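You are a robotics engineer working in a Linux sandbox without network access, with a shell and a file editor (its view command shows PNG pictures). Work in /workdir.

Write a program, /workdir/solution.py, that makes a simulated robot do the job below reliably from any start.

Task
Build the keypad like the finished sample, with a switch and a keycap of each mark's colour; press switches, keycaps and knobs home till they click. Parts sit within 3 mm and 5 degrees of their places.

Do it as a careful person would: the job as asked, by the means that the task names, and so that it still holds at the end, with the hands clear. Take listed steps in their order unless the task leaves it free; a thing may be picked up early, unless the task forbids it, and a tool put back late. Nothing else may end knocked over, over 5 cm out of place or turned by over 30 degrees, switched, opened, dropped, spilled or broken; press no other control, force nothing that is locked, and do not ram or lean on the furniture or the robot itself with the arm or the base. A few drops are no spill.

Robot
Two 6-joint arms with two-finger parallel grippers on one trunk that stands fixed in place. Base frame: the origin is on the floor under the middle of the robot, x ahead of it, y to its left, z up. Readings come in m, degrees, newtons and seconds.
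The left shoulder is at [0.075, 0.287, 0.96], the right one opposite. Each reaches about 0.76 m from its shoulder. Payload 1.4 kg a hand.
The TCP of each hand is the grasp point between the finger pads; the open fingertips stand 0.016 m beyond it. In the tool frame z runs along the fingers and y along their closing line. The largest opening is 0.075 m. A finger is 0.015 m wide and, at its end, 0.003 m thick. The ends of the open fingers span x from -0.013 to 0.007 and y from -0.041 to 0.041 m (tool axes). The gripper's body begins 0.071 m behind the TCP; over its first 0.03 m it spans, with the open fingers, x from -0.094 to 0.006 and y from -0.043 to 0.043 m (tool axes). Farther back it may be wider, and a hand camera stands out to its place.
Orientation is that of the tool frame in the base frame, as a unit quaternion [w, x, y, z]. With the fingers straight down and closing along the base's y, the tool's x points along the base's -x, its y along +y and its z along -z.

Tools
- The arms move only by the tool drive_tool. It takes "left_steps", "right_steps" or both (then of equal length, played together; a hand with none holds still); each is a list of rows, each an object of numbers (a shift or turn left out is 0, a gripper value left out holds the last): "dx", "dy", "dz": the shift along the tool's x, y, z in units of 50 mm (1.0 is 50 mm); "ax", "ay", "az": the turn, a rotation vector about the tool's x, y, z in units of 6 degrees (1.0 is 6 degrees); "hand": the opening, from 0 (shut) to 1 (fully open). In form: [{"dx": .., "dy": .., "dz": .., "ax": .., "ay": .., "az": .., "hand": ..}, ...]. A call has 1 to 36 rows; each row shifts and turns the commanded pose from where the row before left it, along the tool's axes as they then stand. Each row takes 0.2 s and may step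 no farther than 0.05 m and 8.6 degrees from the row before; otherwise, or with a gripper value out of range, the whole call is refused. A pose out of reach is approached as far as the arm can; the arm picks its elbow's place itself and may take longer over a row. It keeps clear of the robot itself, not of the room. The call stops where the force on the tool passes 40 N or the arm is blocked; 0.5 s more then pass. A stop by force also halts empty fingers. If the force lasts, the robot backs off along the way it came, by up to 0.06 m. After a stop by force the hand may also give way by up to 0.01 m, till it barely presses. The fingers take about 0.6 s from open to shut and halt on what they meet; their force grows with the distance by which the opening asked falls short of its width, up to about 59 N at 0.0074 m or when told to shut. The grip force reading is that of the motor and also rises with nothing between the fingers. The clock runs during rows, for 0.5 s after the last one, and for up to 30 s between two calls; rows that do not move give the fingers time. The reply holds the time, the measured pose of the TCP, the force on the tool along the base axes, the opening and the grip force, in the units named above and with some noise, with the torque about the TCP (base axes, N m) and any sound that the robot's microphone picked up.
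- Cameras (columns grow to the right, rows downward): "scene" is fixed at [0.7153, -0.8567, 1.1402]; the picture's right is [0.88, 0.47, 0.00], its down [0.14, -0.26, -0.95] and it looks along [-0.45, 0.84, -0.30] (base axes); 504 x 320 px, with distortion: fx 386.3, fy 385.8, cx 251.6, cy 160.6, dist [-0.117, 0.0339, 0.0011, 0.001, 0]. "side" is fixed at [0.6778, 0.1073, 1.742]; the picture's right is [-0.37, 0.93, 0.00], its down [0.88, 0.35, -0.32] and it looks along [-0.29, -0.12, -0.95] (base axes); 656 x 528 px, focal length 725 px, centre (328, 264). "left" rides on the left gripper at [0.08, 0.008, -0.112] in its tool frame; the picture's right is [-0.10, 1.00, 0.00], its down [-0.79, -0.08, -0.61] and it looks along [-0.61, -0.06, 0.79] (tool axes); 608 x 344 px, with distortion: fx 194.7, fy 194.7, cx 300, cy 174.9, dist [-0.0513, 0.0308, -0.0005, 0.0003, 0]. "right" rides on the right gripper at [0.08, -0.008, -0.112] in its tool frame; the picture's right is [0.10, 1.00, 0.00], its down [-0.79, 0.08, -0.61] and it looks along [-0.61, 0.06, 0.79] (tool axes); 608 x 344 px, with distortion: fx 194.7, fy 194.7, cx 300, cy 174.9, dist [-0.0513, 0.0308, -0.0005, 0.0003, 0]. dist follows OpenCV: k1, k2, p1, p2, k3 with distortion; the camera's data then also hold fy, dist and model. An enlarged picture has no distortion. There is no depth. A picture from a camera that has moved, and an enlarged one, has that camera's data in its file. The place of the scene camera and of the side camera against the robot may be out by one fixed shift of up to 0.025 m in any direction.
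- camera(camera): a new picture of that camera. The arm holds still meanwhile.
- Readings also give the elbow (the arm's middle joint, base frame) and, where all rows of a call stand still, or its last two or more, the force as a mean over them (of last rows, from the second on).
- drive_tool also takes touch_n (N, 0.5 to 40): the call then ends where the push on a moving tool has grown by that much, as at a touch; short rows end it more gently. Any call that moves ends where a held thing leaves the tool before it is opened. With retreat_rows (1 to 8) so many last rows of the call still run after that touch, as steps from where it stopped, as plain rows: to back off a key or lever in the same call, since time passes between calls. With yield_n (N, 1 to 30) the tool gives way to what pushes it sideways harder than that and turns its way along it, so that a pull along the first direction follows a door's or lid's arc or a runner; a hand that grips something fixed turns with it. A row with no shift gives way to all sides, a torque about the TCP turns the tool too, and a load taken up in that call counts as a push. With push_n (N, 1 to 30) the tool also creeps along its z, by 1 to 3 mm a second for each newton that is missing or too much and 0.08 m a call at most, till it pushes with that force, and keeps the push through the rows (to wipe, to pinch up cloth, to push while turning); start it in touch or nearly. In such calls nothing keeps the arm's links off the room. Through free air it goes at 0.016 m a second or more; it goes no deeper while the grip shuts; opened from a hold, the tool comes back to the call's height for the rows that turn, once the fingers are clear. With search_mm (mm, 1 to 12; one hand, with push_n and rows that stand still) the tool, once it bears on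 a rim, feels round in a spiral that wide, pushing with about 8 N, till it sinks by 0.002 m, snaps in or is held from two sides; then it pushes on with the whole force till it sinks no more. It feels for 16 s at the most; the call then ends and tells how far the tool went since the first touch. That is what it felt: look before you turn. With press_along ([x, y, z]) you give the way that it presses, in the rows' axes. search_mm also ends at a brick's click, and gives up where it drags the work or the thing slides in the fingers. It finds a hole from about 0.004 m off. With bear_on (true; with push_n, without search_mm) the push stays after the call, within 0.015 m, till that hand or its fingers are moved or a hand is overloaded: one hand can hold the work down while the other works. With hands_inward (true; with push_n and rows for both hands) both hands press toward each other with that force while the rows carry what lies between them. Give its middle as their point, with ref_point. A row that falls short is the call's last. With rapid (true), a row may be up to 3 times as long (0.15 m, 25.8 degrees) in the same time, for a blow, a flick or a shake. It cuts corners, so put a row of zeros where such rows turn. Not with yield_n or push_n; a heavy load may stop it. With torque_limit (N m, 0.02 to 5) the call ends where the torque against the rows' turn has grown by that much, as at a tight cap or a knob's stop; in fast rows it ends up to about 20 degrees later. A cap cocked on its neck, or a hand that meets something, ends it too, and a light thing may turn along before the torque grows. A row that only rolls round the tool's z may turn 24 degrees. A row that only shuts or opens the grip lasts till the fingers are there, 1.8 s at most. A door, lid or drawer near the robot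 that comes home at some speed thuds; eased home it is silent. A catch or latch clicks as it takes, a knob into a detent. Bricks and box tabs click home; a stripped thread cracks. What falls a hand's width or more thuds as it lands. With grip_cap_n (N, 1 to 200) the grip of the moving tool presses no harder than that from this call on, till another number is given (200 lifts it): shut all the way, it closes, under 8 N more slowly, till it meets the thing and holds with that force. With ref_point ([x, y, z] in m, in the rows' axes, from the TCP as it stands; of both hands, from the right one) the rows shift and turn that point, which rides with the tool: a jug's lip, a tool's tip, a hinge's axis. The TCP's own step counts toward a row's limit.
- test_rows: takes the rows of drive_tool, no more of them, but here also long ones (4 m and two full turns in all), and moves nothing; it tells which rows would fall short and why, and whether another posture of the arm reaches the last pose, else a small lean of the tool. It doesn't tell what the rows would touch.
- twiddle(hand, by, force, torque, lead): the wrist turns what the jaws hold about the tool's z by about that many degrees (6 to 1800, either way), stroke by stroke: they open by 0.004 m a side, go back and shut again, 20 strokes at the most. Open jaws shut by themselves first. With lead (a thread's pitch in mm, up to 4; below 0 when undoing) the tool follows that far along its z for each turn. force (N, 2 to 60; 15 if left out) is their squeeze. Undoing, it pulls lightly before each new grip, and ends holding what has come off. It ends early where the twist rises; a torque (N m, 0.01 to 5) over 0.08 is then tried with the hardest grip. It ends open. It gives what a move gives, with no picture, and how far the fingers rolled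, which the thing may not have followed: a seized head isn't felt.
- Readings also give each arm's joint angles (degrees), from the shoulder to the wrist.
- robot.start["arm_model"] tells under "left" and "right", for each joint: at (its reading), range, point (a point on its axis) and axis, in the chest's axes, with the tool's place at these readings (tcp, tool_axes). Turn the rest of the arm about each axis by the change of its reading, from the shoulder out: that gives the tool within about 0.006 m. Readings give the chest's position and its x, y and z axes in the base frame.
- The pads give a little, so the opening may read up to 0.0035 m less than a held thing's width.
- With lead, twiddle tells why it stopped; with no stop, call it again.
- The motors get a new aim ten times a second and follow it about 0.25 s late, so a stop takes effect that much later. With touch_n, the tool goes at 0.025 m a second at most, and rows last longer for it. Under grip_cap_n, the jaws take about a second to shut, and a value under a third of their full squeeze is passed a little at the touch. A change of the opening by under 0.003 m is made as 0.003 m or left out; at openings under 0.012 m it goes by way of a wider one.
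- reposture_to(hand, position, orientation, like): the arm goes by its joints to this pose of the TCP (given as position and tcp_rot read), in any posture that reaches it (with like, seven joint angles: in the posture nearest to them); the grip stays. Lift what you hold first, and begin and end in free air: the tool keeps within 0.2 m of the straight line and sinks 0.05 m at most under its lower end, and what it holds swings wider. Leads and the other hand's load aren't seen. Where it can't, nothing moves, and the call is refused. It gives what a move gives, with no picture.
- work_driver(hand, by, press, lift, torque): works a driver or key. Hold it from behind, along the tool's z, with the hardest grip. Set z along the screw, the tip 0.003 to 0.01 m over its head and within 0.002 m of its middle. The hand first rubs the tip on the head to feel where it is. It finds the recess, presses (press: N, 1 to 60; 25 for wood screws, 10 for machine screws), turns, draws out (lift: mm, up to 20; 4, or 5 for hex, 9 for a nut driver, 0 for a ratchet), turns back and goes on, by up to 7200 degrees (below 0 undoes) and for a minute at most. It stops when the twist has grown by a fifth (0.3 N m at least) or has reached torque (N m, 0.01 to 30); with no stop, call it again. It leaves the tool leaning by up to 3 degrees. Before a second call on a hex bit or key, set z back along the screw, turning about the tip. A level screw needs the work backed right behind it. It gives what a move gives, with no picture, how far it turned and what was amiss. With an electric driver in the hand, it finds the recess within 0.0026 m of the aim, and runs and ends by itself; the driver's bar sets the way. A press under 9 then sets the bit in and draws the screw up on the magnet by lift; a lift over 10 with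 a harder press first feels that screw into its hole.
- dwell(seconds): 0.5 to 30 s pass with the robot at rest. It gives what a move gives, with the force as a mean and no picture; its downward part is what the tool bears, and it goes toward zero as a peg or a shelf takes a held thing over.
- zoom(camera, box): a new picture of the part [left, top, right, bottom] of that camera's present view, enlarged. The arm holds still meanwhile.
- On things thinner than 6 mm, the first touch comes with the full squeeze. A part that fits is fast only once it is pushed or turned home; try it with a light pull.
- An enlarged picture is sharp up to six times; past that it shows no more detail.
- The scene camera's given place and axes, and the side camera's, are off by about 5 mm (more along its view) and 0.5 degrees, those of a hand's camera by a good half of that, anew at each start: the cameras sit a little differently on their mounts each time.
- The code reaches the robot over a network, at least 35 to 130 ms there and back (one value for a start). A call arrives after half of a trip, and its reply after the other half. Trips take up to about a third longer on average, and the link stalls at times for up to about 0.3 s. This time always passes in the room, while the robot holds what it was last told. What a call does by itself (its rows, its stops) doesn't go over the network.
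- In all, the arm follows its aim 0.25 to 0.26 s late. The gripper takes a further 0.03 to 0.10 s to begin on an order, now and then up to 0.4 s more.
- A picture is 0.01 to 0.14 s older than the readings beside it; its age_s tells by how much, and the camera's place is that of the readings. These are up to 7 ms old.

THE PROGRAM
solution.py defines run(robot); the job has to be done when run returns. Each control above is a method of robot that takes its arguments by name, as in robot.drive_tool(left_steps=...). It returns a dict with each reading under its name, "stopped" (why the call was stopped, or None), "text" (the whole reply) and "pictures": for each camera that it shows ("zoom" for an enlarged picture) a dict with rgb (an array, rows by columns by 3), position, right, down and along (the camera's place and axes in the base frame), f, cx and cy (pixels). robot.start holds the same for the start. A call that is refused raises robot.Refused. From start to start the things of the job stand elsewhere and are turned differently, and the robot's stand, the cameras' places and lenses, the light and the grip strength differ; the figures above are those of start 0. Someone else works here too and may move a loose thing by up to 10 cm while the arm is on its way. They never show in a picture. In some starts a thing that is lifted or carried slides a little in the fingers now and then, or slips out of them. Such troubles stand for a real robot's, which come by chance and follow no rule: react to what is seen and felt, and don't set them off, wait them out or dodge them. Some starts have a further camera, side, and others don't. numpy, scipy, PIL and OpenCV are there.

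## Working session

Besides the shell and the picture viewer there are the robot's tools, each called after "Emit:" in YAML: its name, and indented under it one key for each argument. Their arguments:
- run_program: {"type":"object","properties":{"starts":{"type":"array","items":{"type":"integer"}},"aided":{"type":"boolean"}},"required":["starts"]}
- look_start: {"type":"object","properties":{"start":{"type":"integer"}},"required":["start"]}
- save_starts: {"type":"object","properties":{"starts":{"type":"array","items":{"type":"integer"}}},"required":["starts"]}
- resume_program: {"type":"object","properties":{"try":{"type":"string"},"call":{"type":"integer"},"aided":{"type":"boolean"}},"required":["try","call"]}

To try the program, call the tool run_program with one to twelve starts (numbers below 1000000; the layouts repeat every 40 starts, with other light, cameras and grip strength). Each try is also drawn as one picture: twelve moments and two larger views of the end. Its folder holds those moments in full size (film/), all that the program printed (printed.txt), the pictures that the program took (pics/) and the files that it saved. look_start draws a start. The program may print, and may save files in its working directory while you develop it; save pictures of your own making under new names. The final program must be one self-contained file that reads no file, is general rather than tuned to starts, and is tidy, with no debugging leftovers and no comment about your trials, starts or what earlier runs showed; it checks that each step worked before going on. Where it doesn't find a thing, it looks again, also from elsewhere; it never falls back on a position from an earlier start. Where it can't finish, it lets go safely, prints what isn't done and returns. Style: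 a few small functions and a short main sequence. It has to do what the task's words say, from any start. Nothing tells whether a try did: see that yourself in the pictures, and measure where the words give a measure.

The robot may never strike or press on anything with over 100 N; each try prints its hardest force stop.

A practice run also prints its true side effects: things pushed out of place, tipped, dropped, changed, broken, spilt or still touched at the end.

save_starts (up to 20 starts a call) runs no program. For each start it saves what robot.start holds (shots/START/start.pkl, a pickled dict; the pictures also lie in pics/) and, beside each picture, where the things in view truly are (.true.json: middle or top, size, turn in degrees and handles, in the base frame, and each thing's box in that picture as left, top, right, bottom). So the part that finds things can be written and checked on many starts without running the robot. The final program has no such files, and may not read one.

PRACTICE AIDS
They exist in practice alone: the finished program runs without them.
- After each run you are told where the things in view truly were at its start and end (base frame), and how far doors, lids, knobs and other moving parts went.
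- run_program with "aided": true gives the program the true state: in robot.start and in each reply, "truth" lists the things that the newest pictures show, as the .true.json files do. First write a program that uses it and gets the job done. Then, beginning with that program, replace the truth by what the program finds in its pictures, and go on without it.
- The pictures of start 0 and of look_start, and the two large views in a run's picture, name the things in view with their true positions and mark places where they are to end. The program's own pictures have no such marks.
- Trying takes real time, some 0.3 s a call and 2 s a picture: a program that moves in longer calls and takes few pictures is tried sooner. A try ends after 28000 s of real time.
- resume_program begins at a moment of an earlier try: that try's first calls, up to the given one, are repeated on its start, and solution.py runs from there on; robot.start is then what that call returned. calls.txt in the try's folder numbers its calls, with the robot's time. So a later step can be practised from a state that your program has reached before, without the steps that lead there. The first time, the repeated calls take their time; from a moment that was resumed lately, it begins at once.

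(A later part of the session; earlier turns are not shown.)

Emit:
run_program:
  starts: [9033,9012,11020,11000,11023,11014,11033,11010]

```text
start 9033: the program ran to its end; ended at 1609 s after 871 calls; force stops 0; side effects: none; picture: runs/053_start9033/film.png
truly, at the start (base frame, m): keypad case middle [0.542, 0.035, 0.768], turned -85.0 degrees; keypad bezel middle [0.455, 0.07, 0.754], turned -90.0 degrees; green key switch middle [0.567, 0.158, 0.758], turned -62.0 degrees; green keycap middle [0.382, 0.107, 0.755], turned -8.0 degrees; red key switch middle [0.485, 0.413, 0.758], turned 160.0 degrees; red keycap middle [0.649, -0.126, 0.755], turned -93.0 degrees; blue key switch middle [0.423, 0.258, 0.758], turned 123.0 degrees; blue keycap middle [0.618, -0.031, 0.755], turned -121.0 degrees; yellow key switch middle [0.489, 0.219, 0.758], turned -142.0 degrees; yellow keycap middle [0.456, -0.054, 0.755], turned 40.0 degrees; purple key switch middle [0.495, 0.366, 0.758], turned -151.0 degrees; purple keycap middle [0.635, 0.073, 0.755], turned 81.0 degrees; orange key switch middle [0.628, 0.131, 0.758], turned 98.0 degrees; orange keycap middle [0.404, -0.203, 0.755], turned -133.0 degrees; brass knob middle [0.406, 0.007, 0.758], turned -108.0 degrees; brass knob middle [0.461, -0.114, 0.758], turned -170.0 degrees
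truly, at the end (base frame, m): keypad case middle [0.437, 0.283, 0.768], turned 110.0 degrees; keypad bezel middle [0.436, 0.282, 0.77], turned -70.0 degrees; green key switch middle [0.453, 0.238, 0.769], turned 110.0 degrees; green keycap middle [0.453, 0.238, 0.777], turned -160.0 degrees; red key switch middle [0.446, 0.256, 0.769], turned 20.0 degrees; red keycap middle [0.446, 0.256, 0.777], turned 110.0 degrees; blue key switch middle [0.44, 0.274, 0.769], turned -70.0 degrees; blue keycap middle [0.44, 0.274, 0.777], turned -160.0 degrees; yellow key switch middle [0.433, 0.291, 0.769], turned 21.0 degrees; yellow keycap middle [0.433, 0.291, 0.777], turned 109.0 degrees; purple key switch middle [0.427, 0.309, 0.769], turned 20.0 degrees; purple keycap middle [0.427, 0.309, 0.777], turned -161.0 degrees; orange key switch middle [0.421, 0.327, 0.769], turned -70.0 degrees; orange keycap middle [0.421, 0.327, 0.777], turned -70.0 degrees; brass knob middle [0.411, 0.354, 0.782], turned 119.0 degrees; brass knob middle [0.462, 0.211, 0.782], turned 55.0 degrees
{'calls': 590, 'relay': 19, 'poke': 5, 'setbacks': {'blue keycap: it is not where it was seen': 3, 'yellow keycap: it is not where it was seen': 1, 'yellow keycap: the hand does not get round it': 1}} real 940

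start 9012: the program ran to its end; ended at 1345 s after 725 calls; force stops 0; side effects: none; picture: runs/053_start9012/film.png
truly, at the start (base frame, m): keypad case middle [0.52, 0.07, 0.768], turned -90.0 degrees; keypad bezel middle [0.405, 0.07, 0.754], turned -90.0 degrees; green key switch middle [0.455, 0.076, 0.758], turned -64.0 degrees; green keycap middle [0.594, -0.094, 0.755], turned -81.0 degrees; red key switch middle [0.42, 0.402, 0.758], turned -45.0 degrees; red keycap middle [0.569, -0.165, 0.755], turned -166.0 degrees; blue key switch middle [0.458, 0.026, 0.758], turned 21.0 degrees; blue keycap middle [0.499, -0.077, 0.755], turned 17.0 degrees; yellow key switch middle [0.394, 0.266, 0.758], turned -176.0 degrees; yellow keycap middle [0.417, -0.079, 0.755], turned 64.0 degrees; purple key switch middle [0.45, 0.273, 0.758], turned -144.0 degrees; purple keycap middle [0.573, -0.024, 0.755], turned -126.0 degrees; orange key switch middle [0.397, 0.204, 0.758], turned -49.0 degrees; orange keycap middle [0.453, -0.027, 0.755], turned -1.0 degrees; brass knob middle [0.545, -0.075, 0.758], turned -105.0 degrees; brass knob middle [0.413, -0.211, 0.758], turned -152.0 degrees
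truly, at the end (base frame, m): keypad case middle [0.425, 0.275, 0.768], turned -91.0 degrees; keypad bezel middle [0.424, 0.275, 0.77], turned -91.0 degrees; green key switch middle [0.425, 0.323, 0.769], turned 179.0 degrees; green keycap middle [0.425, 0.323, 0.777], turned 180.0 degrees; red key switch middle [0.425, 0.304, 0.769], turned 179.0 degrees; red keycap middle [0.425, 0.304, 0.777], turned 89.0 degrees; blue key switch middle [0.425, 0.285, 0.769], turned -90.0 degrees; blue keycap middle [0.425, 0.285, 0.777], turned -90.0 degrees; yellow key switch middle [0.425, 0.266, 0.769], turned -1.0 degrees; yellow keycap middle [0.425, 0.266, 0.777], turned -1.0 degrees; purple key switch middle [0.425, 0.246, 0.769], turned 89.0 degrees; purple keycap middle [0.425, 0.246, 0.777], turned 90.0 degrees; orange key switch middle [0.424, 0.227, 0.769], turned 88.0 degrees; orange keycap middle [0.424, 0.227, 0.777], turned -1.0 degrees; brass knob middle [0.426, 0.351, 0.782], turned 135.0 degrees; brass knob middle [0.424, 0.199, 0.782], turned 118.0 degrees
{'calls': 492, 'relay': 11, 'poke': 6, 'setbacks': {}} real 773

start 11020: the program ran to its end; ended at 2906 s after 1373 calls; force stops 0; side effects: kp sample was pushed out of place; picture: runs/053_start11020/film.png
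truly, at the start (base frame, m): keypad case middle [0.573, 0.05, 0.768], turned -88.0 degrees; keypad bezel middle [0.455, 0.02, 0.754], turned -90.0 degrees; green key switch middle [0.49, 0.253, 0.758], turned 66.0 degrees; green keycap middle [0.557, -0.176, 0.755], turned 177.0 degrees; red key switch middle [0.575, -0.094, 0.758], turned -135.0 degrees; red keycap middle [0.593, -0.214, 0.755], turned 139.0 degrees; blue key switch middle [0.631, 0.066, 0.758], turned 25.0 degrees; blue keycap middle [0.471, -0.113, 0.755], turned -170.0 degrees; yellow key switch middle [0.458, 0.187, 0.758], turned -79.0 degrees; yellow keycap middle [0.421, -0.115, 0.755], turned -90.0 degrees; purple key switch middle [0.484, 0.29, 0.758], turned 106.0 degrees; purple keycap middle [0.515, -0.165, 0.755], turned -44.0 degrees; orange key switch middle [0.44, 0.149, 0.758], turned 75.0 degrees; orange keycap middle [0.414, 0.06, 0.755], turned -60.0 degrees; brass knob middle [0.394, 0.004, 0.758], turned 131.0 degrees; brass knob middle [0.566, -0.258, 0.758], turned 155.0 degrees
truly, at the end (base frame, m): keypad case middle [0.434, 0.223, 0.768], turned -88.0 degrees; keypad bezel middle [0.396, 0.2, 0.764], turned -88.0 degrees; green key switch middle [0.432, 0.27, 0.769], turned 0.0 degrees; green keycap middle [0.432, 0.27, 0.777], turned -177.0 degrees; red key switch middle [0.433, 0.251, 0.769], turned 92.0 degrees; red keycap middle [0.433, 0.251, 0.777], turned -178.0 degrees; blue key switch middle [0.433, 0.232, 0.769], turned -88.0 degrees; blue keycap middle [0.433, 0.232, 0.777], turned -178.0 degrees; yellow key switch middle [0.434, 0.213, 0.769], turned -176.0 degrees; yellow keycap middle [0.434, 0.213, 0.777], turned -88.0 degrees; purple key switch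 middle [0.435, 0.194, 0.769], turned 90.0 degrees; purple keycap middle [0.435, 0.194, 0.777], turned -91.0 degrees; orange key switch middle [0.435, 0.175, 0.769], turned 90.0 degrees; orange keycap middle [0.435, 0.175, 0.777], turned -178.0 degrees; brass knob middle [0.62, 0.249, 0.76], turned 92.0 degrees; brass knob middle [0.431, 0.299, 0.782], turned -27.0 degrees
{'calls': 925, 'relay': 13, 'poke': 25, 'setbacks': {'brass knob: it does not go in': 2, 'brass knob: the case is not where it was seen': 7, 'brass knob: it is out of reach this way': 1, 'keycap: the case is not where it was seen': 4, 'keycap: the case is not to be seen': 1, 'Not done: 1 of the parts did not click home': 1}, 'short': 1, 'offaim': 1} real 1893

start 11000: the program ran to its end; ended at 1344 s after 718 calls; force stops 0; side effects: none; picture: runs/053_start11000/film.png
truly, at the start (base frame, m): keypad case middle [0.563, -0.04, 0.768], turned -90.0 degrees; keypad bezel middle [0.455, -0.03, 0.754], turned -90.0 degrees; green key switch middle [0.504, -0.071, 0.758], turned 170.0 degrees; green keycap middle [0.499, -0.112, 0.755], turned 110.0 degrees; red key switch middle [0.614, 0.074, 0.758], turned 159.0 degrees; red keycap middle [0.512, -0.276, 0.755], turned 90.0 degrees; blue key switch middle [0.441, 0.328, 0.758], turned -141.0 degrees; blue keycap middle [0.4, -0.048, 0.755], turned 69.0 degrees; yellow key switch middle [0.429, 0.098, 0.758], turned -51.0 degrees; yellow keycap middle [0.531, -0.167, 0.755], turned -141.0 degrees; purple key switch middle [0.445, 0.288, 0.758], turned 52.0 degrees; purple keycap middle [0.43, -0.178, 0.755], turned 168.0 degrees; orange key switch middle [0.48, 0.109, 0.758], turned -29.0 degrees; orange keycap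 middle [0.587, -0.171, 0.755], turned 107.0 degrees; brass knob middle [0.623, 0.01, 0.758], turned -174.0 degrees; brass knob middle [0.589, -0.247, 0.758], turned -172.0 degrees
truly, at the end (base frame, m): keypad case middle [0.493, -0.172, 0.768], turned -135.0 degrees; keypad bezel middle [0.493, -0.172, 0.77], turned -135.0 degrees; green key switch middle [0.526, -0.138, 0.769], turned -135.0 degrees; green keycap middle [0.526, -0.138, 0.777], turned -43.0 degrees; red key switch middle [0.513, -0.152, 0.769], turned 135.0 degrees; red keycap middle [0.513, -0.152, 0.777], turned 135.0 degrees; blue key switch middle [0.5, -0.166, 0.769], turned 134.0 degrees; blue keycap middle [0.5, -0.166, 0.777], turned 45.0 degrees; yellow key switch middle [0.486, -0.179, 0.769], turned -46.0 degrees; yellow keycap middle [0.486, -0.179, 0.777], turned -135.0 degrees; purple key switch middle [0.473, -0.193, 0.769], turned -45.0 degrees; purple keycap middle [0.473, -0.193, 0.777], turned 136.0 degrees; orange key switch middle [0.459, -0.206, 0.769], turned -46.0 degrees; orange keycap middle [0.459, -0.206, 0.777], turned 136.0 degrees; brass knob middle [0.439, -0.226, 0.782], turned 25.0 degrees; brass knob middle [0.546, -0.118, 0.782], turned 176.0 degrees
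{'calls': 482, 'relay': 10, 'setbacks': {'red switch: the hand does not get round it': 1, 'green keycap: the fingers missed it': 1}, 'poke': 3} real 817

start 11023: the program ran to its end; ended at 1317 s after 751 calls; force stops 0; side effects: none; picture: runs/053_start11023/film.png
truly, at the start (base frame, m): keypad case middle [0.534, 0.088, 0.768], turned 90.0 degrees; keypad bezel middle [0.455, 0.07, 0.754], turned -90.0 degrees; green key switch middle [0.467, 0.245, 0.758], turned 162.0 degrees; green keycap middle [0.653, 0.147, 0.755], turned -14.0 degrees; red key switch middle [0.416, 0.296, 0.758], turned -120.0 degrees; red keycap middle [0.625, -0.085, 0.755], turned -39.0 degrees; blue key switch middle [0.412, 0.198, 0.758], turned -150.0 degrees; blue keycap middle [0.463, -0.064, 0.755], turned -176.0 degrees; yellow key switch middle [0.488, 0.33, 0.758], turned 60.0 degrees; yellow keycap middle [0.396, -0.034, 0.755], turned 85.0 degrees; purple key switch middle [0.4, 0.024, 0.758], turned 67.0 degrees; purple keycap middle [0.621, -0.195, 0.755], turned -15.0 degrees; orange key switch middle [0.445, 0.336, 0.758], turned -5.0 degrees; orange keycap middle [0.552, -0.153, 0.755], turned 11.0 degrees; brass knob middle [0.508, -0.085, 0.758], turned 134.0 degrees; brass knob middle [0.42, -0.096, 0.758], turned 153.0 degrees
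truly, at the end (base frame, m): keypad case middle [0.487, -0.129, 0.768], turned 17.0 degrees; keypad bezel middle [0.486, -0.129, 0.77], turned -163.0 degrees; green key switch middle [0.441, -0.142, 0.769], turned 107.0 degrees; green keycap middle [0.441, -0.142, 0.777], turned -73.0 degrees; red key switch middle [0.46, -0.137, 0.769], turned 17.0 degrees; red keycap middle [0.46, -0.137, 0.777], turned -163.0 degrees; blue key switch middle [0.478, -0.131, 0.769], turned 107.0 degrees; blue keycap middle [0.478, -0.131, 0.777], turned 107.0 degrees; yellow key switch middle [0.496, -0.126, 0.769], turned 17.0 degrees; yellow keycap middle [0.496, -0.126, 0.777], turned 107.0 degrees; purple key switch middle [0.514, -0.121, 0.769], turned 107.0 degrees; purple keycap middle [0.514, -0.121, 0.777], turned 17.0 degrees; orange key switch middle [0.533, -0.115, 0.769], turned -73.0 degrees; orange keycap middle [0.533, -0.115, 0.777], turned 17.0 degrees; brass knob middle [0.56, -0.107, 0.782], turned 168.0 degrees; brass knob middle [0.414, -0.151, 0.782], turned 96.0 degrees
{'calls': 521, 'relay': 14, 'poke': 6, 'setbacks': {}} real 757

start 11014: the program ran to its end; ended at 1233 s after 657 calls; force stops 0; side effects: none; picture: runs/053_start11014/film.png
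truly, at the start (base frame, m): keypad case middle [0.592, -0.068, 0.768], turned -170.0 degrees; keypad bezel middle [0.513, -0.146, 0.754], turned 0.0 degrees; green key switch middle [0.409, 0.077, 0.758], turned -101.0 degrees; green keycap middle [0.509, -0.307, 0.755], turned 78.0 degrees; red key switch middle [0.401, 0.22, 0.758], turned 116.0 degrees; red keycap middle [0.634, -0.331, 0.755], turned 154.0 degrees; blue key switch middle [0.413, 0.148, 0.758], turned 117.0 degrees; blue keycap middle [0.418, -0.031, 0.755], turned -161.0 degrees; yellow key switch middle [0.565, 0.014, 0.758], turned 167.0 degrees; yellow keycap middle [0.488, 0.037, 0.755], turned 19.0 degrees; purple key switch middle [0.475, 0.092, 0.758], turned 128.0 degrees; purple keycap middle [0.549, -0.305, 0.755], turned 94.0 degrees; orange key switch middle [0.503, -0.228, 0.758], turned 75.0 degrees; orange keycap middle [0.645, -0.149, 0.755], turned 113.0 degrees; brass knob middle [0.458, -0.077, 0.758], turned -144.0 degrees; brass knob middle [0.62, -0.219, 0.758], turned 78.0 degrees
truly, at the end (base frame, m): keypad case middle [0.473, 0.116, 0.768], turned -93.0 degrees; keypad bezel middle [0.474, 0.116, 0.77], turned 87.0 degrees; green key switch middle [0.475, 0.164, 0.769], turned 177.0 degrees; green keycap middle [0.475, 0.164, 0.777], turned 88.0 degrees; red key switch middle [0.475, 0.145, 0.768], turned -3.0 degrees; red keycap middle [0.475, 0.145, 0.777], turned 87.0 degrees; blue key switch middle [0.474, 0.126, 0.769], turned 87.0 degrees; blue keycap middle [0.474, 0.126, 0.777], turned 87.0 degrees; yellow key switch middle [0.473, 0.107, 0.769], turned 88.0 degrees; yellow keycap middle [0.473, 0.107, 0.777], turned -92.0 degrees; purple key switch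 middle [0.472, 0.088, 0.769], turned -3.0 degrees; purple keycap middle [0.472, 0.088, 0.777], turned 87.0 degrees; orange key switch middle [0.471, 0.069, 0.769], turned 177.0 degrees; orange keycap middle [0.471, 0.069, 0.777], turned -93.0 degrees; brass knob middle [0.477, 0.192, 0.782], turned 127.0 degrees; brass knob middle [0.469, 0.04, 0.782], turned 60.0 degrees
{'calls': 448, 'relay': 9, 'poke': 5, 'setbacks': {}} real 729

start 11033: the program ran to its end; ended at 1519 s after 801 calls; force stops 1, the hardest at 40 N; side effects: none; picture: runs/053_start11033/film.png
truly, at the start (base frame, m): keypad case middle [0.542, 0.035, 0.768], turned -85.0 degrees; keypad bezel middle [0.455, 0.07, 0.754], turned -90.0 degrees; green key switch middle [0.567, 0.158, 0.758], turned -62.0 degrees; green keycap middle [0.382, 0.107, 0.755], turned -8.0 degrees; red key switch middle [0.485, 0.413, 0.758], turned 160.0 degrees; red keycap middle [0.649, -0.126, 0.755], turned -93.0 degrees; blue key switch middle [0.423, 0.258, 0.758], turned 123.0 degrees; blue keycap middle [0.618, -0.031, 0.755], turned -121.0 degrees; yellow key switch middle [0.489, 0.219, 0.758], turned -142.0 degrees; yellow keycap middle [0.456, -0.054, 0.755], turned 40.0 degrees; purple key switch middle [0.495, 0.366, 0.758], turned -151.0 degrees; purple keycap middle [0.635, 0.073, 0.755], turned 81.0 degrees; orange key switch middle [0.628, 0.131, 0.758], turned 98.0 degrees; orange keycap middle [0.404, -0.203, 0.755], turned -133.0 degrees; brass knob middle [0.406, 0.007, 0.758], turned -108.0 degrees; brass knob middle [0.461, -0.114, 0.758], turned -170.0 degrees
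truly, at the end (base frame, m): keypad case middle [0.419, 0.286, 0.768], turned -88.0 degrees; keypad bezel middle [0.419, 0.286, 0.77], turned -88.0 degrees; green key switch middle [0.417, 0.333, 0.769], turned 1.0 degrees; green keycap middle [0.417, 0.333, 0.777], turned -87.0 degrees; red key switch middle [0.418, 0.314, 0.769], turned 92.0 degrees; red keycap middle [0.418, 0.314, 0.777], turned -178.0 degrees; blue key switch middle [0.418, 0.295, 0.769], turned 93.0 degrees; blue keycap middle [0.418, 0.295, 0.777], turned -177.0 degrees; yellow key switch middle [0.419, 0.276, 0.769], turned 92.0 degrees; yellow keycap middle [0.419, 0.276, 0.777], turned 3.0 degrees; purple key switch middle [0.42, 0.257, 0.769], turned -178.0 degrees; purple keycap middle [0.42, 0.257, 0.777], turned -178.0 degrees; orange key switch middle [0.42, 0.238, 0.769], turned 92.0 degrees; orange keycap middle [0.42, 0.238, 0.777], turned -178.0 degrees; brass knob middle [0.416, 0.362, 0.782], turned -65.0 degrees; brass knob middle [0.421, 0.21, 0.782], turned 167.0 degrees
{'calls': 537, 'relay': 13, 'poke': 6, 'setbacks': {'red keycap: the fingers missed it': 1, 'blue keycap: the fingers missed it': 1, 'blue keycap: it is not where it was seen': 1}, 'stops': 2} real 914

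start 11010: the program ran to its end; ended at 922 s after 524 calls; force stops 0; side effects: none; picture: runs/053_start11010/film.png
truly, at the start (base frame, m): keypad case middle [0.431, 0.046, 0.768], turned 94.0 degrees; keypad bezel middle [0.305, 0.02, 0.754], turned -90.0 degrees; green key switch middle [0.303, 0.145, 0.758], turned 105.0 degrees; green keycap middle [0.385, -0.242, 0.755], turned -49.0 degrees; red key switch middle [0.327, 0.236, 0.758], turned -36.0 degrees; red keycap middle [0.349, -0.107, 0.755], turned -90.0 degrees; blue key switch middle [0.283, -0.114, 0.758], turned 57.0 degrees; blue keycap middle [0.237, -0.097, 0.755], turned -149.0 degrees; yellow key switch middle [0.292, 0.337, 0.758], turned 2.0 degrees; yellow keycap middle [0.477, -0.094, 0.755], turned 131.0 degrees; purple key switch middle [0.338, 0.387, 0.758], turned 98.0 degrees; purple keycap middle [0.25, 0.003, 0.755], turned -158.0 degrees; orange key switch middle [0.362, 0.133, 0.758], turned 162.0 degrees; orange keycap middle [0.27, -0.2, 0.755], turned -28.0 degrees; brass knob middle [0.432, -0.127, 0.758], turned -96.0 degrees; brass knob middle [0.362, -0.013, 0.758], turned -11.0 degrees
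truly, at the end (base frame, m): keypad case middle [0.431, 0.046, 0.768], turned 94.0 degrees; keypad bezel middle [0.431, 0.045, 0.77], turned -86.0 degrees; green key switch middle [0.435, -0.002, 0.769], turned 4.0 degrees; green keycap middle [0.435, -0.002, 0.777], turned 3.0 degrees; red key switch middle [0.433, 0.017, 0.769], turned -84.0 degrees; red keycap middle [0.433, 0.017, 0.777], turned -86.0 degrees; blue key switch middle [0.432, 0.036, 0.769], turned 94.0 degrees; blue keycap middle [0.432, 0.036, 0.777], turned 94.0 degrees; yellow key switch middle [0.43, 0.055, 0.769], turned -86.0 degrees; yellow keycap middle [0.43, 0.055, 0.777], turned 94.0 degrees; purple key switch middle [0.429, 0.074, 0.769], turned 4.0 degrees; purple keycap middle [0.429, 0.074, 0.777], turned -176.0 degrees; orange key switch middle [0.428, 0.093, 0.769], turned 94.0 degrees; orange keycap middle [0.428, 0.093, 0.777], turned -86.0 degrees; brass knob middle [0.437, -0.03, 0.782], turned 14.0 degrees; brass knob middle [0.426, 0.121, 0.782], turned -144.0 degrees
{'calls': 348, 'setbacks': {'green switch: it is not where it was seen': 1}, 'poke': 6, 'relay': 2} real 584
```

```bash
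cd /workdir; sed -n '/#### step 12/,$p' runs/053_start11020/log.txt | cut -c1-200 | head -75
```

```text
#### step 12 call 685
== white bezel t=1258.2 real 734
  plan w48 white bezel left cost 0.0  tilt 0 from <[452.7  21.3 755.5] [  2.   -8.2 -91.7]> q0.57 to <[ 0.  0. 14.] [0. 0. 0.]> 
   take v230 q0.81 tip [-18.6   0.6  19.6] lean 0.9
   take v231 q0.74 tip [-18.8   0.4   5.6] lean 0.6
   take v232 q0.74 tip [-16.    0.7   3.8] lean 0.7
   take v233 q0.70 tip [-19.2   1.1   2.1] lean 0.9
  gripped 46.9 lag [ -1.4   3.7 -10.5]
   see v234 W case q0.75 lean 0.0 agree 5 held q0.62/0.76 d[ 0.2 -0.  -0. ] rel <[  4.3 -59.2  48.5] [ 0.3 -0.4 -0.9]> rim 19.4
   see v235  case q0.28 lean 0.0 agree 5 held q0.62/0.55/0.52/0.40/0.34/0.28 d[ 0.2  0.  -0. ] rel <[ 1.9 -2.6 29. ] [-0.7 -0.   0.2]> rim 19.4
   see v236  case q0.23 lean 0.0 agree 4 held q0.66/0.47/0.48/0.28/0.36/0.25 d[-0. -0. -0.] rel <[-0.1 -1.4 21.2] [-0.3  0.1  0.1]> rim 19.4
   see v237  case q0.32 lean 0.0 agree 5 held q0.64/0.48/0.49/0.33/0.35/0.25 d[ 0.2 -0.  -0. ] rel <[ 1.8  1.1 15.7] [-0.3  0.3  0.1]> rim 19.4
   press 4
  inspect v238 True q0.76
#### step 13 call 712
== brass knob t=1303.4 real 757
  scan v239 2 []
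  plan w20 brass knob left cost 0.0  tilt 0 from <[390.   -9.2 752.7] [ -1.3  -0.9 -90. ]> q0.76 to <[-76.   0.  22.] [0. 0. 0.]> 
   take v240 q0.65 tip [-5.2  1.3 29.1] lean 1.0
   take v241 q0.62 tip [-4.3 -1.6  5.2] lean 1.0
  gripped 18.4 lag [  0.3   5.9 -10.9]
   see v242 W case q0.57 lean 0.0 agree 3 held q0.96/0.58 d[0.7 0.  0.4] rel <[ 8.9  0.  42.8] [-0.7 -0.1 -0.2]> rim 11.4
   see v243  case q0.12 lean 0.0 agree 0 held q0.92/0.49/0.50/0.35/0.20/0.23 d[ 0.8 -0.1  0.4] rel <[-1.4 -0.2 22. ] [-0.4 -0.1  0.4]> rim 11.4
   see v244  case q0.08 lean 0.0 agree 0 held q0.91/0.48/0.47/0.34/0.21/0.25 d[ 0.8 -0.1  0.4] rel <[-0.6 -0.1 18.4] [ 0.   0.1 -0.2]> rim 11.4
   see v245  case q0.12 lean 0.0 agree 0 held q0.83/0.48/0.48/0.31/0.21/0.23 d[ 0.8 -0.   0.4] rel <[-3.8  3.  13.1] [0.5 1.2 0.4]> rim 11.4
   see v246  case q0.12 lean 0.0 agree 0 held q0.86/0.47/0.46/0.33/0.22/0.24 d[ 0.8 -0.1  0.4] rel <[-4.7 -0.3 14.3] [0.3 1.3 0.4]> rim 11.4
   see v247  case q0.11 lean 0.0 agree 0 held q0.88/0.46/0.45/0.32/0.20/0.22 d[ 0.8 -0.   0.6] rel <[-2.5  0.4 14. ] [0.5 1.  0.2]> rim 11.4
   see v248  case q0.12 lean 0.0 agree 0 held q0.84/0.46/0.46/0.34/0.22/0.24 d[ 0.7 -0.   0.7] rel <[-1.8 -0.1 13.1] [ 0.3  1.2 -0. ]> rim 11.4
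   see v249  case q0.12 lean 0.0 agree 0 held q0.90/0.45/0.45/0.32/0.21/0.21 d[ 0.8 -0.   0.7] rel <[-1.5  1.  12.1] [0.6 1.1 0.2]> rim 11.4
   see v250  case q0.10 lean 0.0 agree 0 held q0.72/0.46/0.46/0.32/0.20/0.23 d[0.8 0.  0.6] rel <[-1.6 -0.2 12.7] [1.1 2.  0.3]> rim 11.4
   see v251  case q0.13 lean 0.1 agree 0 held q0.82/0.48/0.47/0.33/0.21/0.24 d[ 0.8 -0.   0.6] rel <[-2.5  0.2 15.1] [0.1 1.1 0.2]> rim 11.4
   see v252  case q0.13 lean 0.1 agree 0 held q0.72/0.48/0.47/0.33/0.22/0.23 d[ 0.8 -0.   0.6] rel <[-2.6  0.3 15.3] [ 0.9  2.1 -0. ]> rim 11.4
   see v253  case q0.11 lean 0.1 agree 0 held q0.83/0.45/0.47/0.33/0.22/0.24 d[ 0.8 -0.   0.7] rel <[-1.8 -0.2 13.2] [0.3 1.4 0.4]> rim 11.4
   see v254  case q0.11 lean 0.1 agree 0 held q0.78/0.48/0.49/0.33/0.21/0.24 d[ 0.8 -0.   0.6] rel <[-1.5 -0.2 12.7] [0.8 3.  0.3]> rim 11.4
   press 3.5
   see v255  case q0.13 lean 0.1 agree 0 held q0.78/0.47/0.47/0.33/0.23/0.23 d[ 0.8 -0.   0.6] rel <[-1.6 -0.1 13. ] [0.8 3.2 0.5]> rim 11.4
   see v256  case q0.12 lean 0.1 agree 0 held q0.78/0.48/0.47/0.30/0.21/0.20 d[ 0.9 -0.   0.5] rel <[-1.6  1.  12. ] [0.3 1.2 0. ]> rim 11.4
   see v257  case q0.10 lean 0.1 agree 0 held q0.75/0.48/0.48/0.33/0.20/0.23 d[ 0.9 -0.   0.6] rel <[-1.6 -0.3 12.4] [0.7 2.2 0.4]> rim 11.4
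!! brass knob: it does not go in
== brass knob t=1391.2 real 830
  scan v258 2 [(('knob', 'brass'), False, <[ 561.7 -253.1  754.9] [ 0.8  0.8 -0.1]>, 0.68), (('knob', 'brass'), False, <[386.9 -15.7 753.5] [-1.6  0.9  0. ]>, np.float64(0.74))]
  plan w20 brass knob left cost 0.0  tilt 0 from <[386.9 -15.7 753.5] [ -1.9  -0.5 -90. ]> q0.74 to <[-76.   0.  22.] [ 0.  0. 30.]> 
   take v259 q0.66 tip [-0.4 -1.3 26. ] lean 0.9
   take v260 q0.63 tip [-2.3 -1.6  4.3] lean 1.1
   take v261 q0.61 tip [-5.1 -0.4  5.1] lean 1.1
  gripped 18.4 lag [  0.7   4.2 -10.7]
   see v262 W case q0.81 lean 0.0 agree 0 held q0.98/0.68 d[ 0.   0.  -0.2] rel <[ 3.8 -6.4 44.3] [-0.3  0.2 -0.9]> rim 11.4
   see v263  case q0.30 lean 0.0 agree 0 held q0.97/0.47/0.46/0.39/0.35/0.33 d[ 0.1 -0.  -0.3] rel <[-0.9  1.9 24. ] [0.2 0.3 0.1]> rim 11.4
   see v264  case q0.25 lean 0.0 agree 0 held q0.97/0.48/0.49/0.38/0.33/0.31 d[ 0.1 -0.  -0.3] rel <[-0.5  1.  22.3] [0.5 0.4 0.3]> rim 11.4
   see v265  case q0.30 lean 0.0 agree 0 held q0.95/0.51/0.52/0.42/0.37/0.34 d[ 0.1  0.  -0.3] rel <[-5.9  4.  19.3] [0.8 1.2 0.6]> rim 11.4
   see v266  case q0.24 lean 0.0 agree 0 held q0.95/0.41/0.42/0.34/0.28/0.29 d[ 0.1 -0.  -0.3] rel <[-4.7  3.7 18.4] [1.  1.5 0.2]> rim 11.4
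   see v267  case q0.22 lean 0.0 agree 0 held q0.92/0.48/0.48/0.38/0.28/0.31 d[ 0.1 -0.  -0.3] rel <[-3.2  2.  18.4] [1.1 1.  0.1]> rim 11.4
   see v268  case q0.20 lean 0.1 agree 0 held q0.89/0.41/0.45/0.35/0.24/0.29 d[ 0.1 -0.  -0.3] rel <[-2.5  1.3 17.4] [0.9 1.6 0.3]> rim 11.4
   see v269  case q0.19 lean 0.1 agree 0 held q0.91/0.42/0.45/0.32/0.28/0.27 d[ 0.1 -0.  -0.2] rel <[-2.5  1.5 17.4] [1.1 1.6 0. ]> rim 11.4
   see v270  case q0.18 lean 0.1 agree 0 held q0.91/0.36/0.35/0.29/0.22/0.23 d[ 0.1 -0.  -0.2] rel <[-2.   1.5 16.3] [ 1.3  1.7 -0.1]> rim 11.4
   see v271  case q0.17 lean 0.1 agree 0 held q0.93/0.32/0.34/0.32/0.20/0.14 d[ 0.1 -0.  -0.2] rel <[-1.8  0.7 16.4] [1.5 2.2 0.1]> rim 11.4
   see v272  case q0.20 lean 0.1 agree 0 held q0.92/0.35/0.36/0.28/0.21/0.22 d[ 0.1 -0.  -0.2] rel <[-1.9  1.4 16. ] [1.5 1.5 0. ]> rim 11.4
   see v273  case q0.17 lean 0.1 agree 0 held q0.92/0.38/0.38/0.31/0.23/0.18 d[ 0.1 -0.  -0.2] rel <[-1.2  1.2 14.9] [1.3 2.1 0.1]> rim 11.4
   see v274  case q0.20 lean 0.1 agree 0 held q0.89/0.39/0.39/0.34/0.25/0.21 d[ 0.2  0.  -0.3] rel <[-0.3  0.3 15.6] [1.4 2.  0.1]> rim 11.4
   press 3.5
   see v275  case q0.21 lean 0.1 agree 0 held q0.94/0.42/0.42/0.37/0.28/0.23 d[ 0.1 -0.1 -0.1] rel <[-1.3  1.8 14.8] [1.7 2.3 0.2]> rim 11.4
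   see v276  case q0.20 lean 0.1 agree 0 held q0.92/0.35/0.37/0.27/0.22/0.25 d[ 0.2  0.  -0.3] rel <[-2.   1.4 16.2] [ 1.7  1.4 -0.1]> rim 11.4
   see v277  case q0.24 lean 0.1 agree 0 held q0.88/0.38/0.40/0.31/0.29/0.18 d[ 0.1 -0.  -0.2] rel <[ 0.3  1.2 22.5] [ 1.4  2.3 -0.4]> rim 11.4
   press 3.5
   see v278 W case q0.72 lean 0.0 agree 0 held q0.92/0.65 d[-0.  -0.1 -0.1] rel <[-2.2  1.5 16.7] [2.1 2.8 1.8]> rim 11.4
   see v279  case q0.53 lean 0.0 agree 0 held q0.92/0.65/0.62/0.43/0.66/0.43/0.72 d[-0.  -0.1 -0.1] rel <[-2.2  1.5 16.7] [2.1 2.8 1.8]> rim 11.4
!! brass knob: it does not go in
== brass knob t=1488.0 real 913
  scan v280 2 [(('knob', 'brass'), False, <[ 561.7 -253.1  754.9] [ 0.8  0.8 -0.1]>, 0.68), (('knob', 'brass'), False, <[384.8 -21.2 752.8] [-1.3  0.4  0. ]>, np.float64(0.75))]
  plan w20 brass knob left cost 0.0  tilt 0 from <[384.8 -21.2 752.8] [ -1.4  -0.7 -90. ]> q0.75 to <[-76.   0.  22.] [ 0.  0. 60.]> 
   take v281 q0.64 tip [ 3.2 -2.2 21.2] lean 0.9
   take v282 q0.64 tip [-1.8 -0.5  6.6] lean 1.0
   take v283 q0.61 tip [-4.2  0.6  5.5] lean 1.1
  gripped 18.4 lag [  0.8   4.1 -10.3]
   see v284 W case q0.55 lean 0.0 agree 0 held q0.67/0.40 d[0.5 0.1 0.2] rel <[22.6 26.1 38.5] [-0.4  0.1 -2.1]> rim 11.4
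```

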